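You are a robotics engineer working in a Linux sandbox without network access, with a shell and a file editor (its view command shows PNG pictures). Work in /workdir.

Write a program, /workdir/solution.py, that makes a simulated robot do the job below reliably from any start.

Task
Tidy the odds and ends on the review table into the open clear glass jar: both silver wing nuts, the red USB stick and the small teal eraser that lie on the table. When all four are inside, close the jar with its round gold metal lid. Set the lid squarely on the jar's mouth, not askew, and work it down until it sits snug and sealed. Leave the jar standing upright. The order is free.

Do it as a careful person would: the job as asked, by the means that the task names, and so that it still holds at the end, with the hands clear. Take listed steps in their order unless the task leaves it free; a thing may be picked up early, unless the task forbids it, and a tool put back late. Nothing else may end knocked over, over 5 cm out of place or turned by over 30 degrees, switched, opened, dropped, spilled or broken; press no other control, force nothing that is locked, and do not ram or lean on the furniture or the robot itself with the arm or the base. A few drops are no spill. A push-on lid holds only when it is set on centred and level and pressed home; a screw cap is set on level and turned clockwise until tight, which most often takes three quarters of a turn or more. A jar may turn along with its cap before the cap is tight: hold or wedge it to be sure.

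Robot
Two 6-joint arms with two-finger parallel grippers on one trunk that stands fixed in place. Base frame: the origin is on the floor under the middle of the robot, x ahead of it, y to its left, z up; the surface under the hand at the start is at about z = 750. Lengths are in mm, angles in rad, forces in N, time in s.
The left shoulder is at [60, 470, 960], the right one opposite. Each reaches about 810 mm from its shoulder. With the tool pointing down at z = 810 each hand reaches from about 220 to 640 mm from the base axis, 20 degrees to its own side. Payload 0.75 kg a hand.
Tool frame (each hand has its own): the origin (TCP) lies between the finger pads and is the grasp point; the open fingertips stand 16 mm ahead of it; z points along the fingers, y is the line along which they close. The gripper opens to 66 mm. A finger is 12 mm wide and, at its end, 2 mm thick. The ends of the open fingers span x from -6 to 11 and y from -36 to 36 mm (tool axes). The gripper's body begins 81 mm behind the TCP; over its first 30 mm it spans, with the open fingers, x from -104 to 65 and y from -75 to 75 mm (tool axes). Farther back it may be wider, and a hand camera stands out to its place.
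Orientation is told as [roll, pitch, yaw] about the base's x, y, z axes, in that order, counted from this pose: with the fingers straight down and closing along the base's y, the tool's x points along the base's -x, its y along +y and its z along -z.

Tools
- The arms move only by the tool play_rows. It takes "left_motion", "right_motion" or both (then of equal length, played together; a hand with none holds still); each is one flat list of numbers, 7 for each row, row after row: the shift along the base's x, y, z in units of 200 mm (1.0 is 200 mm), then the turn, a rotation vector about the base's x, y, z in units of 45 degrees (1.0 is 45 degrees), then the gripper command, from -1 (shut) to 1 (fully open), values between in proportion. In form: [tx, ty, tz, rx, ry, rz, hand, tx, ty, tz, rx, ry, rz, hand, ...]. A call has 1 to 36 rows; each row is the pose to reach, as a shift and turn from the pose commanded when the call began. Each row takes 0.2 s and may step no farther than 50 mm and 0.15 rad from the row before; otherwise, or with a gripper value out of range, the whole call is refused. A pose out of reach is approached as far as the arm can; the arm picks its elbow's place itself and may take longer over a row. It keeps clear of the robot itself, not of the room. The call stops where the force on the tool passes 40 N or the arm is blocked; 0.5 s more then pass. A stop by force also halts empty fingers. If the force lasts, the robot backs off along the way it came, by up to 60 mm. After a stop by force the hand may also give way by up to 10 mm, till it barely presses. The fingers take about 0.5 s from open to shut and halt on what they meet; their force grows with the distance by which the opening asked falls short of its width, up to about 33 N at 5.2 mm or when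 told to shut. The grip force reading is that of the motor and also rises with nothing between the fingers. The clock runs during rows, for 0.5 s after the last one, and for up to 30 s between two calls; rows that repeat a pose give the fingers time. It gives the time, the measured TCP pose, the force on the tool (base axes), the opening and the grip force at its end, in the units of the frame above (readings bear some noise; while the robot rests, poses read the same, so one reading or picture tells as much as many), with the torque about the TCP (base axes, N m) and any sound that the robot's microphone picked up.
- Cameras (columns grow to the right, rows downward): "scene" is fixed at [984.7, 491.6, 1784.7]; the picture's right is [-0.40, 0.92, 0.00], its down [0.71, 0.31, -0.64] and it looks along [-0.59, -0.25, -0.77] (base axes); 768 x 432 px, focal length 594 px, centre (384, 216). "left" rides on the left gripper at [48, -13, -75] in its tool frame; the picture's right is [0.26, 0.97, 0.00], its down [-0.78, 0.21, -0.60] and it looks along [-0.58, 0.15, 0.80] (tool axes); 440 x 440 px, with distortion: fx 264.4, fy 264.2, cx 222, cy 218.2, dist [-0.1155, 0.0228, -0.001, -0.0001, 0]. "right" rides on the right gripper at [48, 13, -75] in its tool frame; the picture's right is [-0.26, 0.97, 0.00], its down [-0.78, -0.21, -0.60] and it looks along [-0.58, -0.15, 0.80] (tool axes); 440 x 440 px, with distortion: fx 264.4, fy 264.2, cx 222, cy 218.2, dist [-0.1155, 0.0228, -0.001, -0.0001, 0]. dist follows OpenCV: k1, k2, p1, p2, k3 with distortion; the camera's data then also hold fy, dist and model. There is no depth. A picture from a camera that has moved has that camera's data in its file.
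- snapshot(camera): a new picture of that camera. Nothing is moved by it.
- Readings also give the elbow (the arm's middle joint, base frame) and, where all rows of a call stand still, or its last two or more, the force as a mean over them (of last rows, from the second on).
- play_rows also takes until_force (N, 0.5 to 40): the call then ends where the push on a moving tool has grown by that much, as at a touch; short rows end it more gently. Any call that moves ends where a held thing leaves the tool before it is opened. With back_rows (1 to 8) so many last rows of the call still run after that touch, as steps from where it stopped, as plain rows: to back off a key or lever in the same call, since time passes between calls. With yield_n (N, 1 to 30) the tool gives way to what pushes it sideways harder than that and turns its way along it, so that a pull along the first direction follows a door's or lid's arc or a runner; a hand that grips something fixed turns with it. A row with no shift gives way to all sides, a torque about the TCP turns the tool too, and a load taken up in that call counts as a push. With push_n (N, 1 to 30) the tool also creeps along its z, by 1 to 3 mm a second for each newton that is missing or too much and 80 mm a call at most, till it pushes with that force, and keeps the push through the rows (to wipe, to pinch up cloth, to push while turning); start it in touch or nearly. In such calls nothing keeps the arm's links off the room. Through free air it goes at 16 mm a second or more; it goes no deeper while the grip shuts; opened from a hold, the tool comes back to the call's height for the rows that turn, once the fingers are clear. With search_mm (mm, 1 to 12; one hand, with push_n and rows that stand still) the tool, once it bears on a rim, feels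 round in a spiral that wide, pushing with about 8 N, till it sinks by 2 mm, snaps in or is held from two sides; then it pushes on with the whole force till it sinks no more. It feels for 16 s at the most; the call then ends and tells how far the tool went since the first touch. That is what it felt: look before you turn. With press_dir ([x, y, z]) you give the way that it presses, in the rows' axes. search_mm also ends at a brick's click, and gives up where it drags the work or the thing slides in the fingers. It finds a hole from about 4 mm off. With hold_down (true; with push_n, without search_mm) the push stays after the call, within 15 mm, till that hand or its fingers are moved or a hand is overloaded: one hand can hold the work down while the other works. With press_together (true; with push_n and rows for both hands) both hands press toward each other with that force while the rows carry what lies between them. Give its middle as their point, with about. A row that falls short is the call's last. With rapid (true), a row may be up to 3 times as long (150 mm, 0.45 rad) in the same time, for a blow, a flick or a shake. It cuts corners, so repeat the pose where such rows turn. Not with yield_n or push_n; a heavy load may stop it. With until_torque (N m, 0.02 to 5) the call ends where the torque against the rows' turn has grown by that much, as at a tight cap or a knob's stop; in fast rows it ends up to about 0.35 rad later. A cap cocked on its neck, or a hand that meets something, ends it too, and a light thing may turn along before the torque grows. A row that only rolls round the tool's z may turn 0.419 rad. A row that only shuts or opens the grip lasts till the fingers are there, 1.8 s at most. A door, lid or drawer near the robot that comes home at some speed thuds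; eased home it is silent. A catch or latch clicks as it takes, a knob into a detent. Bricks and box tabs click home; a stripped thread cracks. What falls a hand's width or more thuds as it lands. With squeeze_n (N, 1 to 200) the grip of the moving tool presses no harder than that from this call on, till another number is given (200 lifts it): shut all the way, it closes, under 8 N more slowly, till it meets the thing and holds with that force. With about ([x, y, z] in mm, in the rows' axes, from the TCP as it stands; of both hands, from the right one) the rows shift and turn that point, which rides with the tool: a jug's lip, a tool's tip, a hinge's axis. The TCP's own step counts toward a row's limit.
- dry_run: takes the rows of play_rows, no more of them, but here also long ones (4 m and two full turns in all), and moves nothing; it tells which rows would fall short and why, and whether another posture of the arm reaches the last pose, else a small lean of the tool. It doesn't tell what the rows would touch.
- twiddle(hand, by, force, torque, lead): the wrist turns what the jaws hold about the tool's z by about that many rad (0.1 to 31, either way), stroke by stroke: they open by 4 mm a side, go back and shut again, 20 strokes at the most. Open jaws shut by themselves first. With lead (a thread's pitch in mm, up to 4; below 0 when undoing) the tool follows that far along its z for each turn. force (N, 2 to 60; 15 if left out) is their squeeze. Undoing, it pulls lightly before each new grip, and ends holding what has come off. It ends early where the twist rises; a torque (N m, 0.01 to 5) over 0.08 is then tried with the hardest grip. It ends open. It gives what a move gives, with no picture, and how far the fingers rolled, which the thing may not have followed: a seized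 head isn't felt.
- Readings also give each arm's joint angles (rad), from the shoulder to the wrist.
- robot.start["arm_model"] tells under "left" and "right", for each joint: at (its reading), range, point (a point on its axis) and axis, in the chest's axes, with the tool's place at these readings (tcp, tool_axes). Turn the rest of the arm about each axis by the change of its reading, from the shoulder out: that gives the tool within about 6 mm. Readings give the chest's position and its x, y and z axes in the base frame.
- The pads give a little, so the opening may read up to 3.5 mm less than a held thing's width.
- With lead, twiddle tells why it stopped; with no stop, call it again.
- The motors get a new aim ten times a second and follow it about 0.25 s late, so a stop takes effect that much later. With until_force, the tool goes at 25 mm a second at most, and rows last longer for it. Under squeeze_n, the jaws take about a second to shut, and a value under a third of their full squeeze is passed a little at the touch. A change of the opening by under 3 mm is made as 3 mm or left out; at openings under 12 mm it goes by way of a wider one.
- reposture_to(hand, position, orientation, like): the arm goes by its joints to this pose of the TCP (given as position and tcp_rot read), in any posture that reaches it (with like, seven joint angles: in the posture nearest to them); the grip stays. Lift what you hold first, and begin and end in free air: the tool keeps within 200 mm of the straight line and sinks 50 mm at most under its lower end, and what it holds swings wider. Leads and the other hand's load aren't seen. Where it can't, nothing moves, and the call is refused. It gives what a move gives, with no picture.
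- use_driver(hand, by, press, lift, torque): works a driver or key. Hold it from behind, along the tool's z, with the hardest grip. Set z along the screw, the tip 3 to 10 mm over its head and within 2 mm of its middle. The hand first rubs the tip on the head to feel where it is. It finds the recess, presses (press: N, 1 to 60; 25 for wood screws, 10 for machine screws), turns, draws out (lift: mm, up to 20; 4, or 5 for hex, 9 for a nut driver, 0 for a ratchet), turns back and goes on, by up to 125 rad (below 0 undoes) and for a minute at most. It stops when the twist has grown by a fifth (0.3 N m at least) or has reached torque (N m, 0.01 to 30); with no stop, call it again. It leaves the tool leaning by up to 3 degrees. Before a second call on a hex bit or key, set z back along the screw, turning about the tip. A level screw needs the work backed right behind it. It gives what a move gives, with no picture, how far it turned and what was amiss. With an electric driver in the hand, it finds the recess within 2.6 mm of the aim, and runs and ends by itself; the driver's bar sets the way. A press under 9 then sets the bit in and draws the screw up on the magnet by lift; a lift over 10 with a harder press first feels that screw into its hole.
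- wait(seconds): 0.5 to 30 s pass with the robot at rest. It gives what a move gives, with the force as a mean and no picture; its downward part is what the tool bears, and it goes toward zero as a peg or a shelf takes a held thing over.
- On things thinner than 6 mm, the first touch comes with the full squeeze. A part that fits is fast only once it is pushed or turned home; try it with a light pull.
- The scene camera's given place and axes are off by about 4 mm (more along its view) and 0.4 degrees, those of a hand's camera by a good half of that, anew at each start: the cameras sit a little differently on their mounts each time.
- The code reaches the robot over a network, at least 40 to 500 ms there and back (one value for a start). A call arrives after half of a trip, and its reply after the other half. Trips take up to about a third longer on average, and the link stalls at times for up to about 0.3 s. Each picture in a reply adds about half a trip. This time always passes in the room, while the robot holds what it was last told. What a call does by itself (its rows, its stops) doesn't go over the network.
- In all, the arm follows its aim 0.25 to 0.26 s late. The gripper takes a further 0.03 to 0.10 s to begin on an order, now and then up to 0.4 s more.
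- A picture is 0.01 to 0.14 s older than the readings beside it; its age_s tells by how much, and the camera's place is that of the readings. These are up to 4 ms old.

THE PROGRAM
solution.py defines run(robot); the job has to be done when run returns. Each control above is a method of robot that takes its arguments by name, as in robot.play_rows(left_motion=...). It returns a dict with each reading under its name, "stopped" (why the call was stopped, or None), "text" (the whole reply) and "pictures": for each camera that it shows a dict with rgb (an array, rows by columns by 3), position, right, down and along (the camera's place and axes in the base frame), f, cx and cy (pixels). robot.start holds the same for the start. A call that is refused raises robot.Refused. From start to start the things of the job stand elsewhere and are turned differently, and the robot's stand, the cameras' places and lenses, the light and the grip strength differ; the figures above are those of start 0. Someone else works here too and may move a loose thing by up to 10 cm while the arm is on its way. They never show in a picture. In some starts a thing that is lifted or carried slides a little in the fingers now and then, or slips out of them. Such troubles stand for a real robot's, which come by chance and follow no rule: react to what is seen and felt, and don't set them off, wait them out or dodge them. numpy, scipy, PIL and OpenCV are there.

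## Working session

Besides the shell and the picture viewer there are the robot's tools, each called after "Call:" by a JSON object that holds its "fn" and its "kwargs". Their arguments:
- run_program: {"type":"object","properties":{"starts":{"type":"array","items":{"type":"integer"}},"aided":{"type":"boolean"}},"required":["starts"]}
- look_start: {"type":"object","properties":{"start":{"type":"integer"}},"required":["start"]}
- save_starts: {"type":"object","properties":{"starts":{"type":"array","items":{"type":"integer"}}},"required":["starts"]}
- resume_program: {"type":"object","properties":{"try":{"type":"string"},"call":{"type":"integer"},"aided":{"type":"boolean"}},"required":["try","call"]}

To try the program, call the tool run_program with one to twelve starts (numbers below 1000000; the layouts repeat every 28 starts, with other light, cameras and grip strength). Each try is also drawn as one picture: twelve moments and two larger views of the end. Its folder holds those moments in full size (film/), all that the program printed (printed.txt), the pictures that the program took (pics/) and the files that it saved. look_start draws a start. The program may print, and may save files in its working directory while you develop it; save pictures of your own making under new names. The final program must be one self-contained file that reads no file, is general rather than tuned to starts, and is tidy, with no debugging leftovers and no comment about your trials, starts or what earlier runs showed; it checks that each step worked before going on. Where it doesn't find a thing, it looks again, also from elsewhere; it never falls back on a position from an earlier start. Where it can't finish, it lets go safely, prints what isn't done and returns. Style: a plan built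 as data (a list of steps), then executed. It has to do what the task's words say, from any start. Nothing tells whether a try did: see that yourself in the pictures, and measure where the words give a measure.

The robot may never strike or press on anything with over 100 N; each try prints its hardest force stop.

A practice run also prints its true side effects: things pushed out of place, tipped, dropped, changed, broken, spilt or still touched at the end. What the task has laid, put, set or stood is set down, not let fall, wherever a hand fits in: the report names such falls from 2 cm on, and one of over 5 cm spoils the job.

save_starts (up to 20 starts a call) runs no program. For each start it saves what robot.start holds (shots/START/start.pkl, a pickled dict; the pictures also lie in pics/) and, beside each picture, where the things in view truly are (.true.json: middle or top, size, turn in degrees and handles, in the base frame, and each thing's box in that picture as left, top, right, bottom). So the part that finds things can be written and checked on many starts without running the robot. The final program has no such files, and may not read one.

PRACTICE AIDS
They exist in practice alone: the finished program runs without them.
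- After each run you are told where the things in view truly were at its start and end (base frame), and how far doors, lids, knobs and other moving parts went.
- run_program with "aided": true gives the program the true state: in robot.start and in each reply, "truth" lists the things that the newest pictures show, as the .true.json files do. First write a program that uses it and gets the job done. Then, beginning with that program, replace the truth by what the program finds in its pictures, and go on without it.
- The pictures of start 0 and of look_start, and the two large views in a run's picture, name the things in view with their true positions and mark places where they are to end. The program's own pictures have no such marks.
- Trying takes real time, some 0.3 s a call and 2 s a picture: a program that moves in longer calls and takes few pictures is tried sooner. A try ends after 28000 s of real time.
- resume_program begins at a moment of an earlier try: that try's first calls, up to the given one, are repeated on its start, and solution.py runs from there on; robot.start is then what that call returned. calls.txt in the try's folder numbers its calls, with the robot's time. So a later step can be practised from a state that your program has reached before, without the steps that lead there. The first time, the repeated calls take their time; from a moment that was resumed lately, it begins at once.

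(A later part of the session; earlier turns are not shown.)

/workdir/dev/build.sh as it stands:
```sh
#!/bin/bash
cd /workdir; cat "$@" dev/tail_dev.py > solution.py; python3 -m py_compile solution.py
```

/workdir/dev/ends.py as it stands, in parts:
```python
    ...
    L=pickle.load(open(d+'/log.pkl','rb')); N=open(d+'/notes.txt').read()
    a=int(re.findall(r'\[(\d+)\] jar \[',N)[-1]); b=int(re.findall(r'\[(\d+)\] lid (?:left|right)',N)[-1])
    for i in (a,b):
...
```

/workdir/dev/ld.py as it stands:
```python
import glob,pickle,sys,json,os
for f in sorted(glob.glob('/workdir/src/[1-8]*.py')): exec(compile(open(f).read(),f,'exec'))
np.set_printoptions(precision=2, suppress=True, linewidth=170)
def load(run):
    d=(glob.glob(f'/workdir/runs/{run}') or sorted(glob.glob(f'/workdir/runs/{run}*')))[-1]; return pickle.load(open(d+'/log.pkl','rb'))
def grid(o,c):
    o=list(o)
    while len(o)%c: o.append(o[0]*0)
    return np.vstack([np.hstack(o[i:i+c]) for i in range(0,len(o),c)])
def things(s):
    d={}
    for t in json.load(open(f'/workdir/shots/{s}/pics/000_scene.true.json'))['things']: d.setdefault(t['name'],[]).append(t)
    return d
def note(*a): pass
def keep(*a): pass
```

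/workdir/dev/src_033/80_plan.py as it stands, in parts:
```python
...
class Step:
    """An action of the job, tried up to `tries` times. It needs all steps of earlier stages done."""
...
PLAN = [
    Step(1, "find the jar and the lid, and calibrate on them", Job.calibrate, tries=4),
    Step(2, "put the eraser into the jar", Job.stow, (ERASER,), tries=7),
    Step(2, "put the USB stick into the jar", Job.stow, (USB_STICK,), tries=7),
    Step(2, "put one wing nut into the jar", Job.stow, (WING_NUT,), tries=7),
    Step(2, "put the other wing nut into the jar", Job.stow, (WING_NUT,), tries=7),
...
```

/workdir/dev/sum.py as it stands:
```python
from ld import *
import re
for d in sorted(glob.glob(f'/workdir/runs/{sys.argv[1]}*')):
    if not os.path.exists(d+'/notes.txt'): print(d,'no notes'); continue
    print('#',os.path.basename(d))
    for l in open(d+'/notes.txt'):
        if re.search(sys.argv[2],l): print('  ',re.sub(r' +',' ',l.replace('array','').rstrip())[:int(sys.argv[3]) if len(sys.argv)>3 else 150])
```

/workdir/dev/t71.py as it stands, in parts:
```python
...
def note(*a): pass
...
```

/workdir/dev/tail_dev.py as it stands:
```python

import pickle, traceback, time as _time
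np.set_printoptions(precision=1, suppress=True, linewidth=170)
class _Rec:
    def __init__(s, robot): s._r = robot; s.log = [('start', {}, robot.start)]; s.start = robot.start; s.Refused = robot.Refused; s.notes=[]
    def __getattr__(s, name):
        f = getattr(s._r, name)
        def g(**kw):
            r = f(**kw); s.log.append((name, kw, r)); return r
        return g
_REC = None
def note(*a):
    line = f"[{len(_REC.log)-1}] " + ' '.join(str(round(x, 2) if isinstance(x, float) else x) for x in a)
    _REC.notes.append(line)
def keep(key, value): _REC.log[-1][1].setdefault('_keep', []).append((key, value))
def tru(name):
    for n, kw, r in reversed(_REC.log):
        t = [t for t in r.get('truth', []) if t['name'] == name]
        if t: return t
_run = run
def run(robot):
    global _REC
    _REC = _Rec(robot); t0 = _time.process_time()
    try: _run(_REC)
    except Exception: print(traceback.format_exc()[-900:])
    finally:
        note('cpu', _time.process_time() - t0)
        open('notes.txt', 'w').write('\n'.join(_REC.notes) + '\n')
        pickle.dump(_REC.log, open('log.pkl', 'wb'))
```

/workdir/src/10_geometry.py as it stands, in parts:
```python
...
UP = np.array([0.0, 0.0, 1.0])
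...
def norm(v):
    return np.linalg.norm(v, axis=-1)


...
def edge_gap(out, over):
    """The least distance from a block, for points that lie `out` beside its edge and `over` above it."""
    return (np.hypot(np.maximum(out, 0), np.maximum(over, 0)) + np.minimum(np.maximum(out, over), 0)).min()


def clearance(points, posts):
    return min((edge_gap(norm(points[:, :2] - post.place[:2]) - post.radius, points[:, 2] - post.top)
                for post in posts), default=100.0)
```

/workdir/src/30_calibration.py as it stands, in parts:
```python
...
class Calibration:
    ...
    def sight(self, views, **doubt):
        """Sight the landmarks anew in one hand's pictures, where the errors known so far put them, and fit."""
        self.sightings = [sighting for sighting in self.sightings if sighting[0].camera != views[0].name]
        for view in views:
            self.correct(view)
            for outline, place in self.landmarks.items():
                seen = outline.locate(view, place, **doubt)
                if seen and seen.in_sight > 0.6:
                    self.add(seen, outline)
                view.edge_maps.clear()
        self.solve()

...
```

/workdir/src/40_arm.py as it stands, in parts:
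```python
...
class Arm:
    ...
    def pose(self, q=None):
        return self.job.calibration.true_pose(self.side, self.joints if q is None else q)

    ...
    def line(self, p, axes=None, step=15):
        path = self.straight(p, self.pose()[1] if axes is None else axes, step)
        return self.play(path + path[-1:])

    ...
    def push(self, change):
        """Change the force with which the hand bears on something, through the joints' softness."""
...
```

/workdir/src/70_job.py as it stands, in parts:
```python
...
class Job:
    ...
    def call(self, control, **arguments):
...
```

View /workdir/pics/a.png

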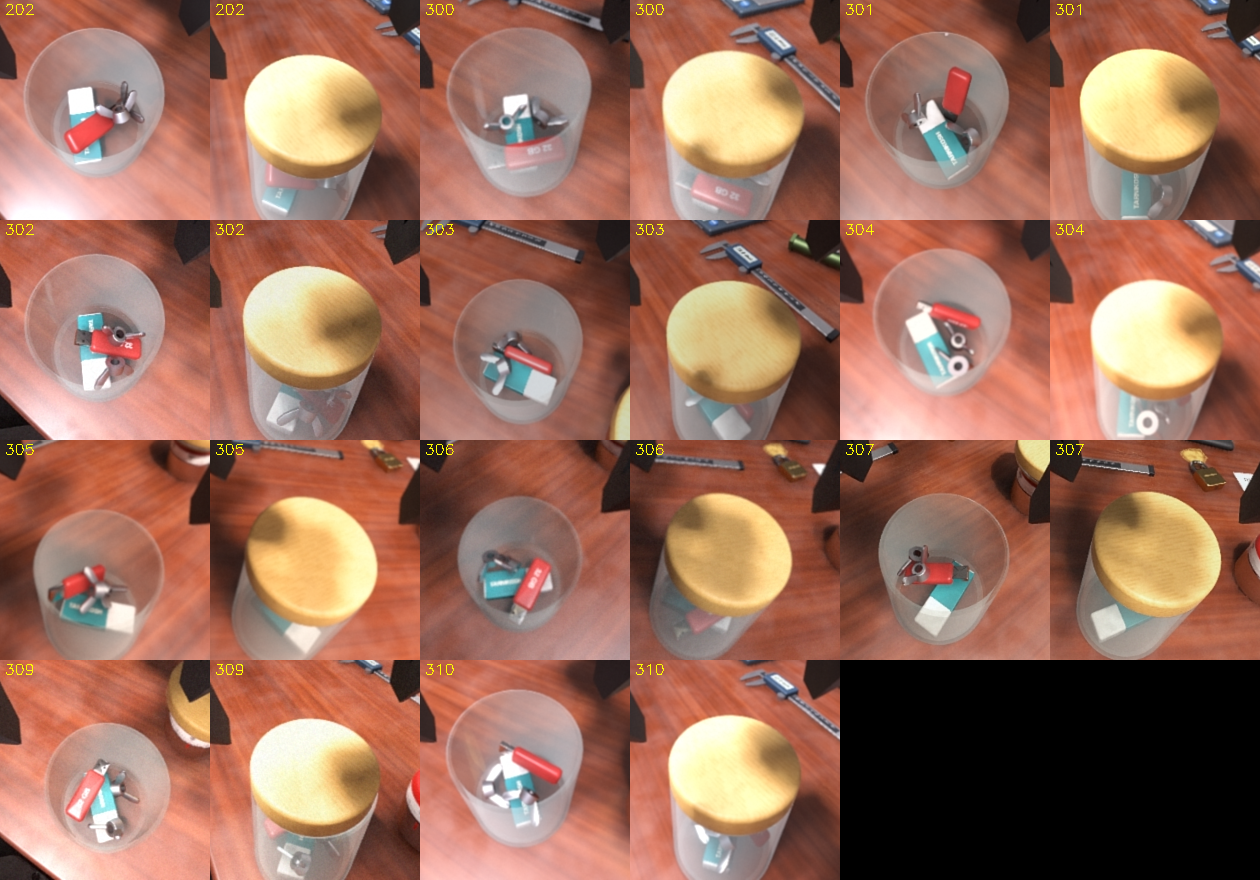

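```bash
cd /workdir/dev; python3 - <<'E'
from ld import *
for run,a,b in (('040_start305',153,162),('040_start309',194,203)):
    L=load(run)
    for i in range(a,b):
        n,kw,r=L[i]; s='left' if 'left_motion' in kw else 'right'
        if n=='play_rows': print(run[-3:],i,s,r[s+'_position'],r[s+'_force'],r.get('heard'),bool(r['stopped']))
E
python3 sum.py 040_start309 'jar moved|push|free|!!|lid ' 130;python3 sum.py 040_start305 'push|free' 130; python3 - <<'E'
from ld import *
import re
o=[]
for run in ('040_start309','040_start305'):
    L=load(run); N=open(f'/workdir/runs/{run}/notes.txt').read()
    for i in map(int,re.findall(r'\[(\d+)\] lid (?:left|right)',N)[-2:]):
        im=list(L[i][2]['pictures'].values())[0]['rgb'][::-1,::-1,::-1][260:440,135:305]
        im=cv2.resize(im,None,fx=1.9,fy=1.9,interpolation=cv2.INTER_CUBIC); cv2.putText(im,f'{run[-3:]} {i}',(4,14),0,.5,(0,255,255)); o.append(im)
cv2.imwrite('/workdir/pics/a.png',grid(o,4))
E
```

```text
305 153 left [440.0, 14.3, 886.8] [-12.3, 14.2, 0.6] None False
305 154 left [441.1, 13.1, 877.2] [2.6, -4.6, 6.0] None False
305 155 left [441.1, 13.4, 876.1] [-11.7, 12.9, 5.7] None False
305 156 left [440.8, 13.8, 874.4] [6.8, -9.5, 17.4] None False
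305 157 left [440.8, 14.0, 874.5] [12.1, -17.2, 21.3] None False
305 158 left [440.7, 14.2, 874.6] [3.6, -5.5, 22.3] None False
305 159 left [439.6, 13.3, 874.7] [3.7, -6.5, 1.2] None True
305 160 left [442.9, 14.8, 914.2] [-2.6, 4.0, -8.2] snap False
305 161 left [415.6, 46.1, 943.5] [15.0, -17.4, 0.8] None False
309 194 right [407.7, -122.7, 892.2] [16.4, 14.2, -1.4] None False
309 195 right [406.8, -121.9, 886.5] [-15.0, -12.9, -2.9] None False
309 196 right [408.8, -124.2, 890.9] [10.6, 11.8, -4.6] None False
309 197 right [407.4, -126.3, 878.4] [2.8, 2.4, 6.8] None False
309 198 right [407.6, -126.1, 877.7] [2.5, 0.8, 12.6] None False
309 199 right [407.5, -126.5, 877.0] [-5.0, -4.2, 13.7] None False
309 200 right [407.0, -126.3, 876.7] [-0.1, 0.6, 0.2] snap True
309 201 right [410.1, -121.8, 913.1] [-2.2, -0.7, -8.6] None False
309 202 right [377.3, -156.2, 945.8] [11.8, 11.2, 0.0] None False
# 040_start309
   [32] jar moved [ 407.1 -121.8 750. ] 0.5400858 0.88 0.095887326
   [32] !! the pictures of the jar and the lid don't agree
   [161] == set the lid on the jar
   [167] lid right [ 0.8 -0.1 0.9] [0.3 0.2 0. ] 0.99 0.67 1.0
   [170] lid in [-0.9 -2.3 -2.7] 44.8 [ 91.1 119.5 97.7 125.2 90.8 98.1] 40.3 right
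   [171] lid in [ 1.1 0. -0.1] 44.8 [ 91.1 119.5 97.7 125.2 88.8 90.2] 40.3 right
   [172] lid grip [1.5 0.5 0.3] 24.3
   [174] lid right [ 4. 4.2 -0.9] [-4.4 4. 0. ] 0.94 0.59 0.88
   [180] lid right [ 3.3 4.3 -1.7] [-9.2 9.3 0. ] 0.94 0.58 0.88
   [183] lid down [-1. 0.6 -0.1] 24.3
   [186] == square the lid in the jar's mouth
   [190] lid right [ 1.5 3. -1.6] [ 0.8 -0.4 0. ] 0.99 0.73 1.0
   [190] == press the lid home
   [197] free [-1.1 -2.9 2.5]
   [198] push 3 [-0.9 -2.7 1.8]
   [199] push 3 [-1. -3.1 1.1]
   [203] lid right [-0.7 -0.1 -2.7] [0.4 0.2 0. ] 1.0 0.73 1.0
# 040_start305
   [154] free [ 0.3 -1. 4.1]
   [155] push 3 [ 0.4 -0.7 3. ]
   [156] push 3 [ 0.1 -0.3 1.3]
   [157] push 3 [ 0.1 -0.1 1.4]
   [158] push 3 [-0. 0.2 1.5]
```

View /workdir/pics/a.png

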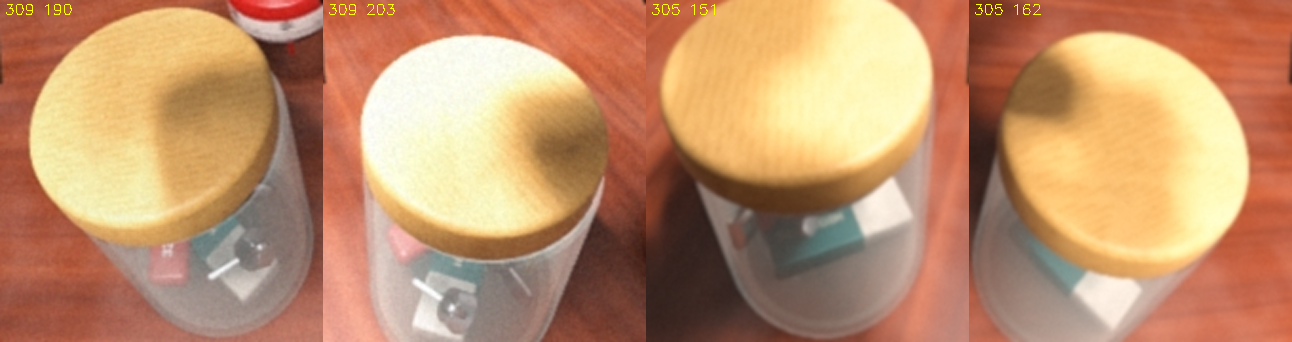

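```bash
cd /workdir/dev; python3 - <<'E'
from ld import *
import re
for d in sorted(glob.glob('/workdir/runs/0[1-4]*')):
    if not os.path.exists(d+'/log.pkl'): continue
    N=open(d+'/notes.txt').read()
    m=re.findall(r'\[(\d+)\] free',N)
    if not m: continue
    L=pickle.load(open(d+'/log.pkl','rb')); a=int(m[0]); s='left' if 'left_motion' in L[a][1] else 'right'; out=''
    for i in range(a,len(L)):
        n,kw,r=L[i]
        if n!='play_rows' or s+'_motion' not in kw: continue
        dz=r[s+'_position'][2]-L[a][2][s+'_position'][2]
        if dz<10 or r.get('heard'): out+=f" {dz:.1f}/{r[s+'_force'][2]:.0f}"+('S' if r['stopped'] else '')+(f"[{r['heard']}]" if r.get('heard') else '')
    print(os.path.basename(d)[:3],d.split('start')[1],out)
E
```

```text
013 45  0.0/6 -1.1/6 -0.5/27[snap]
013 46  0.0/9 -0.7/15 0.1/16 0.2/15 -1.0/24[snap] 4.9/-3
013 47  0.0/7 -4.3/10 -5.1/13[snap]
013 48  0.0/6 -0.7/16 9.2/-2 -1.3/-0S[snap]
014 46  0.0/8 -0.7/14 -1.1/14 -1.4/24[snap] -1.4/19 -0.8/3S
014 48  0.0/6 -1.5/14 -1.9/16[snap] -1.8/17 -1.8/20 -1.6/3S
014 49  0.0/7 -1.4/13[snap] -1.4/17 -1.3/21 -1.4/25 -0.7/-2S
014 50  0.0/4 -0.5/11 -0.8/16 -1.5/18[snap] -1.5/22 -1.6/25 -1.1/3S
016 51  0.0/6 -3.0/6 -4.0/17[snap]
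016 52  0.0/6 -2.8/11 -3.8/17[snap]
016 54  0.0/4 -3.5/13[snap]
016 55  0.0/8 -1.2/10[snap]
016 57  0.0/6 -1.6/12[snap]
016 58  0.0/5 -0.7/9 -1.9/12[snap] 9.6/-6
017 53  0.0/7 -1.2/13[snap]
017 56  0.0/5 -4.3/10[snap]
017 60  0.0/5 -0.9/9 -1.1/18 -1.8/20[snap] 9.0/-8
020 59  0.0/6 -1.1/6 -1.5/17[snap] 9.9/-8
021 1  0.0/7 -2.2/12 -2.4/14 -3.2/21[snap] 7.3/-8
021 13  0.0/11 -0.4/10 -1.7/18[snap]
021 25  0.0/6 -0.9/9 -1.9/16[snap]
021 4  0.0/6 -1.4/8 -1.6/15 -2.4/18[snap]
022 9  0.0/6 -3.7/7 -4.8/14[snap]
023 16  0.0/4 -0.5/12 -1.5/17[snap]
023 17  0.0/4 -1.3/11[snap]
023 35  0.0/6 -2.1/9 -3.2/12[snap]
023 36  0.0/6 -2.6/11 -3.8/10[snap]
023 38  0.0/6 -3.0/13 -3.8/13[snap]
025 100  0.0/8 -0.6/12 -1.0/16[snap]
025 102  0.0/6 -2.0/7 -3.6/11[snap]
025 103  0.0/7 -0.4/16 -1.0/15[snap]
025 104  0.0/12 0.0/11 -0.6/17[snap]
025 105  0.0/7 -0.5/13 -1.6/19[snap]
027 101  0.0/7 -0.7/10 -1.0/12[snap]
028 106  0.0/6 -1.9/13 -2.3/12 -3.0/13[snap]
028 107  0.0/6 -4.2/10 -5.0/12[snap]
028 108  0.0/6 -1.6/10 -1.7/13 -2.5/20[snap]
028 109  0.0/6 -1.9/9 -2.8/16[snap]
028 110  0.0/6 -1.3/7 -1.7/12 -2.3/17[snap]
028 111  0.0/9 -1.1/14[snap]
028 112  0.0/5 -4.1/6 -5.1/8[snap]
028 113  0.0/6 -2.8/10 -3.0/12 -3.8/18[snap] 8.1/-10
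028 114  0.0/6 -4.4/6 -4.6/12 -5.6/13[snap] 6.9/-8
028 115  0.0/5 -3.2/8 -4.5/11[snap]
028 116  0.0/6 -1.6/9 -2.0/16 -2.7/16[snap]
028 117  0.0/6 -2.4/7 -2.7/16 -3.6/20[snap] 7.8/-7
032 115  0.0/5 -2.5/13[snap]
032 117  0.0/11 -0.2/13 -1.4/19[snap]
034 207  0.0/6 -2.5/15[snap]
038 207  0.0/7 -0.4/8 -1.2/9[snap]
039 207  0.0/6 -1.4/11 -2.3/11[snap]
040 202  0.0/6 -2.6/7 -2.8/15 -3.9/16[snap]
040 300  0.0/9 -0.2/13 -1.1/18[snap]
040 301  0.0/9 -0.3/13 -1.1/17[snap]
040 302  0.0/5 -1.5/5 -2.4/17 -2.9/15[snap]
040 303  0.0/4 -1.6/11[snap]
040 304  0.0/6 -2.9/7 -3.3/18[snap]
040 305  0.0/6 -1.1/6 -2.8/17 -2.7/21 -2.6/22 -2.5/1S 37.0/-8[snap]
040 306  0.0/6 -1.7/10 -2.4/14[snap]
040 307  0.0/5 -3.6/5 -4.6/12[snap]
040 309  0.0/7 -0.7/13 -1.4/14 -1.7/0S[snap]
040 310  0.0/5 -2.2/15[snap]
```

```bash
cd /workdir/dev; python3 mkresume2.py 040_start305 158 9 "pass"; cat >> xr.py <<'E'
def probe(self):
    arm = self.arms['left']; arm.opening = 0
    def show(what):
        note(what, np.round(arm.pose()[0] * 10), self.reading['left_force'], self.reading.get('heard'), self.reading['stopped'])
    def truth():
        r = self.robot.snapshot(camera='left'); note([(t['name'], t['centre'], t.get('tilt')) for t in r.get('truth', []) if t['name'] in ('lid', 'glass storage jar')])
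    truth()
    self.call('wait', seconds=2); show('wait')
    for d in ([3, 0, 0], [-3, 3, 0], [-3, -3, 0], [3, -3, 0], [0, 3, 0]):
        arm.push(np.array(d, float)); show(str(d))
    truth()
    for k in range(4):
        arm.push(4 * UP); show('ease')
    arm.lead = np.zeros(6); arm.line(arm.pose()[0] + 40 * UP); show('up'); truth()
PLAN.append(Step(2, 'probe', probe, tries=1))
E
cd ..; dev/build.sh src/[1-8]*.py dev/xr.py
```

```text
(no output)
```

Call:
{"fn": "resume_program", "kwargs": {"try": "040_start305", "call": 158, "aided": true}}

```text
start 305: the program ran to its end; ended at 404 s after 15 calls; force stops 0; side effects: none; picture: runs/041_start305/film.png
truly, at the start (base frame, mm): wing nut middle [515.0, 178.0, 760.0], turned -4.0 degrees; glass storage jar middle [438.0, 9.0, 797.0], turned -147.0 degrees; wing nut middle [409.0, 164.0, 760.0], turned -82.0 degrees; usb stick middle [358.0, 249.0, 754.0], turned -140.0 degrees; eraser middle [434.0, -257.0, 756.0], turned 123.0 degrees; lid middle [520.0, -220.0, 825.0], turned -90.0 degrees; dial middle [520.0, -220.0, 798.0], turned to 0.0 degrees (shut 0.0, open 355.0); kitchen timer middle [520.0, -220.0, 767.0], turned -90.0 degrees; scale power button middle [694.0, 246.0, 768.0], slid to -0.0 (shut 0.0, open 2.0); tare button middle [694.0, 154.0, 768.0], slid to -0.0 (shut 0.0, open 2.0); padlock middle [690.0, -200.0, 757.0], turned -70.0 degrees; calliper slider middle [683.0, 56.0, 757.0], slid to 12.0 (shut 0.0, open 145.0)
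truly, at the end (base frame, mm): wing nut middle [438.0, -10.0, 764.0], turned -75.0 degrees; glass storage jar middle [438.0, 10.0, 797.0], turned -147.0 degrees; wing nut middle [448.0, 6.0, 775.0], turned 140.0 degrees; usb stick middle [459.0, 12.0, 774.0], turned 88.0 degrees; eraser middle [432.0, 9.0, 761.0], turned -137.0 degrees; dial middle [520.0, -220.0, 798.0], turned to 0.0 degrees (shut 0.0, open 355.0); kitchen timer middle [520.0, -220.0, 767.0], turned -90.0 degrees
truly, parts that move: dial turns from 0 (shut) to 355 (open) degrees: 0 at the start, 0 to 0 on the way, 0 at the end; scale power button slides from 0 (shut) to 2 (open) mm: -0 at the start, -0 to -0 on the way, -0 at the end; tare button slides from 0 (shut) to 2 (open) mm: -0 at the start, -0 to -0 on the way, -0 at the end; calliper slider slides from 0 (shut) to 145 (open) mm: 12 at the start, 12 to 12 on the way, 12 at the end; ink pad lid turns from 0 (shut) to 150 (open) degrees: -0 at the start, -0 to -0 on the way, -0 at the end; small carton lid turns from 0 (shut) to 150 (open) degrees: -0 at the start, -0 to -0 on the way, -0 at the end
The jar is filled and sealed.
```

```bash
cd /workdir/dev; python3 sum.py 041 '.' 170
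```

```text
# 041_start305
   [0] == restore
   [0] == probe
   [1] [('glass storage jar', [438.0, 9.0, 797.0], 0), ('lid', [439.0, 12.0, 847.0], 0)]
   [2] wait [4378. 91. 8772.] [2.5, -5.3, 21.6] None None
   [3] [3, 0, 0] [4378. 91. 8772.] [0.8, -4.9, 20.8] None None
   [4] [-3, 3, 0] [4378. 93. 8772.] [6.4, -12.9, 24.1] None None
   [5] [-3, -3, 0] [4376. 95. 8772.] [7.7, -5.0, 22.4] None None
   [6] [3, -3, 0] [4375. 95. 8773.] [-8.4, 11.3, 16.5] None None
   [7] [0, 3, 0] [4374. 99. 8775.] [-3.6, 4.2, 18.8] None None
   [8] [('glass storage jar', [438.0, 10.0, 797.0], 0), ('lid', [439.0, 12.0, 847.0], 0)]
   [9] ease [4372. 99. 8774.] [13.3, -16.3, 20.3] None None
   [10] ease [4372. 98. 8774.] [13.9, -17.5, 13.2] None None
   [11] ease [4370. 99. 8774.] [4.9, -8.0, 4.4] None None
   [12] ease [4366. 107. 8773.] [-0.8, 0.9, -3.6] None None
   [13] up [4375. 102. 9181.] [-1.8, 2.0, -8.4] snap None
   [14] [('glass storage jar', [438.0, 10.0, 797.0], 0), ('lid', [439.0, 12.0, 847.0], 0)]
   [14] == take the hands clear
   [15] cpu 0.11
```

```bash
cd /workdir; python3 - <<'E'
p='/workdir/src/10_geometry.py'; s=open(p).read()
a=s[s.index("def clearance(points, posts):"):]
open(p,'w').write(s.replace(a,'''def clearance(points, posts):
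    gaps = [edge_gap(norm(points[:, :2] - post.place[:2]) - post.radius, points[:, 2] - post.top) for post in posts]
    return min([100.0, *gaps])


'''))
E
python3 dev/final.py; cp dev/final_out.py solution.py; python3 -m py_compile solution.py; diff dev/final_033.py solution.py | grep '^>' | cut -c1-125
```

```text
unused {'run', '_'} | lines 1672 | long [] | note False False
> PLATFORM_FRONT, PLATFORM_TOP = 178.0, 834.0
> def edge_gap(out, over):
>     """The least distance from a block, for points that lie `out` beside its edge and `over` above it."""
>     return (np.hypot(np.maximum(out, 0), np.maximum(over, 0)) + np.minimum(np.maximum(out, over), 0)).min()
> 
> 
>     gaps = [edge_gap(norm(points[:, :2] - post.place[:2]) - post.radius, points[:, 2] - post.top) for post in posts]
>     return min([100.0, *gaps])
>         self.landmarks, self.sightings = {}, []
>     def sight(self, views, **doubt):
>         """Sight the landmarks anew in one hand's pictures, where the errors known so far put them, and fit."""
>         self.sightings = [sighting for sighting in self.sightings if sighting[0].camera != views[0].name]
>         for view in views:
>             self.correct(view)
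>             for outline, place in self.landmarks.items():
>                 seen = outline.locate(view, place, **doubt)
>                 if seen and seen.in_sight > 0.6:
>                     self.add(seen, outline)
>                 view.edge_maps.clear()
>         self.solve()
>         good = [seen.camera for (seen, _, _), misfit in zip(self.sightings, norm(self.misfits())) if misfit < 6]
>             for place, xy in zip(self.landmarks.values(), x.reshape(-1, 2)):
>                 place[:2] = xy
>         places = np.ravel([place[:2] for place in self.landmarks.values()])
>     def strain(self, q, bend=1):
>         """A cost for awkward postures, with the wrist bent down (1) or up (-1).
> 
>         Near full stretch, friction alone reads like a collision. The hand has to clear the
>         robot's platform both where it truly is and where the robot reckons it to be.
>         """
>         if q is None or not (0.55 < q[2] < 2.6 and bend * q[4] > 0.15 and abs(q[3]) < 1.9 and abs(q[5]) < 2.7):
>             return np.inf
>         body = np.concatenate([p + BODY_POINTS @ axes.T for p, axes in (self.pose(q), forward(self.side, q))])
>         gap = edge_gap(body[:, 0] - PLATFORM_FRONT, body[:, 2] - PLATFORM_TOP)
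>         if gap < 5:
>             return np.inf
>         return (3 * max(0, 0.75 - q[2]) + 2 * max(0, 0.4 - abs(q[4])) + 0.1 * abs(q[3]) + 0.08 * abs(q[5])
>                 + max(0, 15 - gap) / 20)
> 
>         cost += max(arm.strain(arm.solve(p - d * axes[:, 2], axes)) for d in (0, HOVER))
>                 cost = max(arm.strain(arm.solve(at_height(p, h), axes)) for h in (z, RIM + 12 - bottom))
>         if arm.strain(q) < np.inf and arm.job.room(arm.outline(q)) > 12:
>             options.append((arm.strain(q) + 0.5 * lean, q))
>         cost = max(arm.strain(arm.solve(place, axes), bend=-1) for place in places)
> def viewpoints(arm, targets, count, rng):
>     (mount, lens), found = CAMERA_MOUNT[arm.side], []
>         self.rolls, self.rng = itertools.cycle((0, 0.5, -0.5)), np.random.default_rng(0)
>         for outline, seen, z in (JAR, jar, TABLE), (LID, lid, TIMER_TOP):
>             calibration.landmarks[outline] = seen.on_level(z)
>             calibration.add(seen, outline)
>             arm.opening, views = OPEN, []
>             targets = [place + outline.middle for outline, place in calibration.landmarks.items()]
>             for posture in viewpoints(arm, targets, 6, self.rng):
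>                 views.append(self.look(arm.side))
>                 if len(views) == 2:
>                     calibration.sight(views, radius=64, depth=0.1, wobble=0.1)
>             calibration.sight(views, radius=50, depth=0.1, wobble=0.08)
>             calibration.sight(views, radius=16, depth=0.04)
>         self.jar.place, self.timer.place = (at_height(calibration.landmarks[o], TABLE) for o in (JAR, LID))
>                     + arm.strain(arm.solve(*pose)) + max(apart(spot, shoulder) for shoulder in SHOULDER.values()) / 30)
>     def see_lid(self, view, guesses, depth=0.08):
>         found = [outline.locate(view, origin, turn(np.cross(UP, up)), radius=24, depth=depth, wobble=0.15)
>         guesses = [(p + axes @ (origin + [0, 0, out]), axes @ up) for origin, up in holds for out in (-5, 0, 5, 10)]
>         seen = self.see_lid(view, guesses, depth=0)
>         else:
>             raise Failure("the lid keeps sliding in the fingers")
>         if norm(arm.pose()[0] - p) > 8:
>             arm.line(p + 20 * UP, axes)
>             raise Failure("the lid doesn't come down onto the mouth")
>         self.bring(arm, facing(arm, self.mouth + 10 * UP, 100, least_lean=0.45, roll=next(self.rolls)))
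>         view = self.look(arm.side)
>         for tilt, off_centre, rise, count in (0.13, 0, -7, 4), (0.45, 12, 0, 8), (0.75, 15, 2, 18):
>             sides = [heading(a) for a in np.linspace(0, 2 * np.pi, count, endpoint=False)]
>             guesses = [(self.mouth + rise * UP - off_centre * side, UP + tilt * side) for side in sides]
>             seen = self.see_lid(view, guesses if off_centre else [(self.mouth + rise * UP, UP)] + guesses)
>             if seen:
>                 break
>         else:
```

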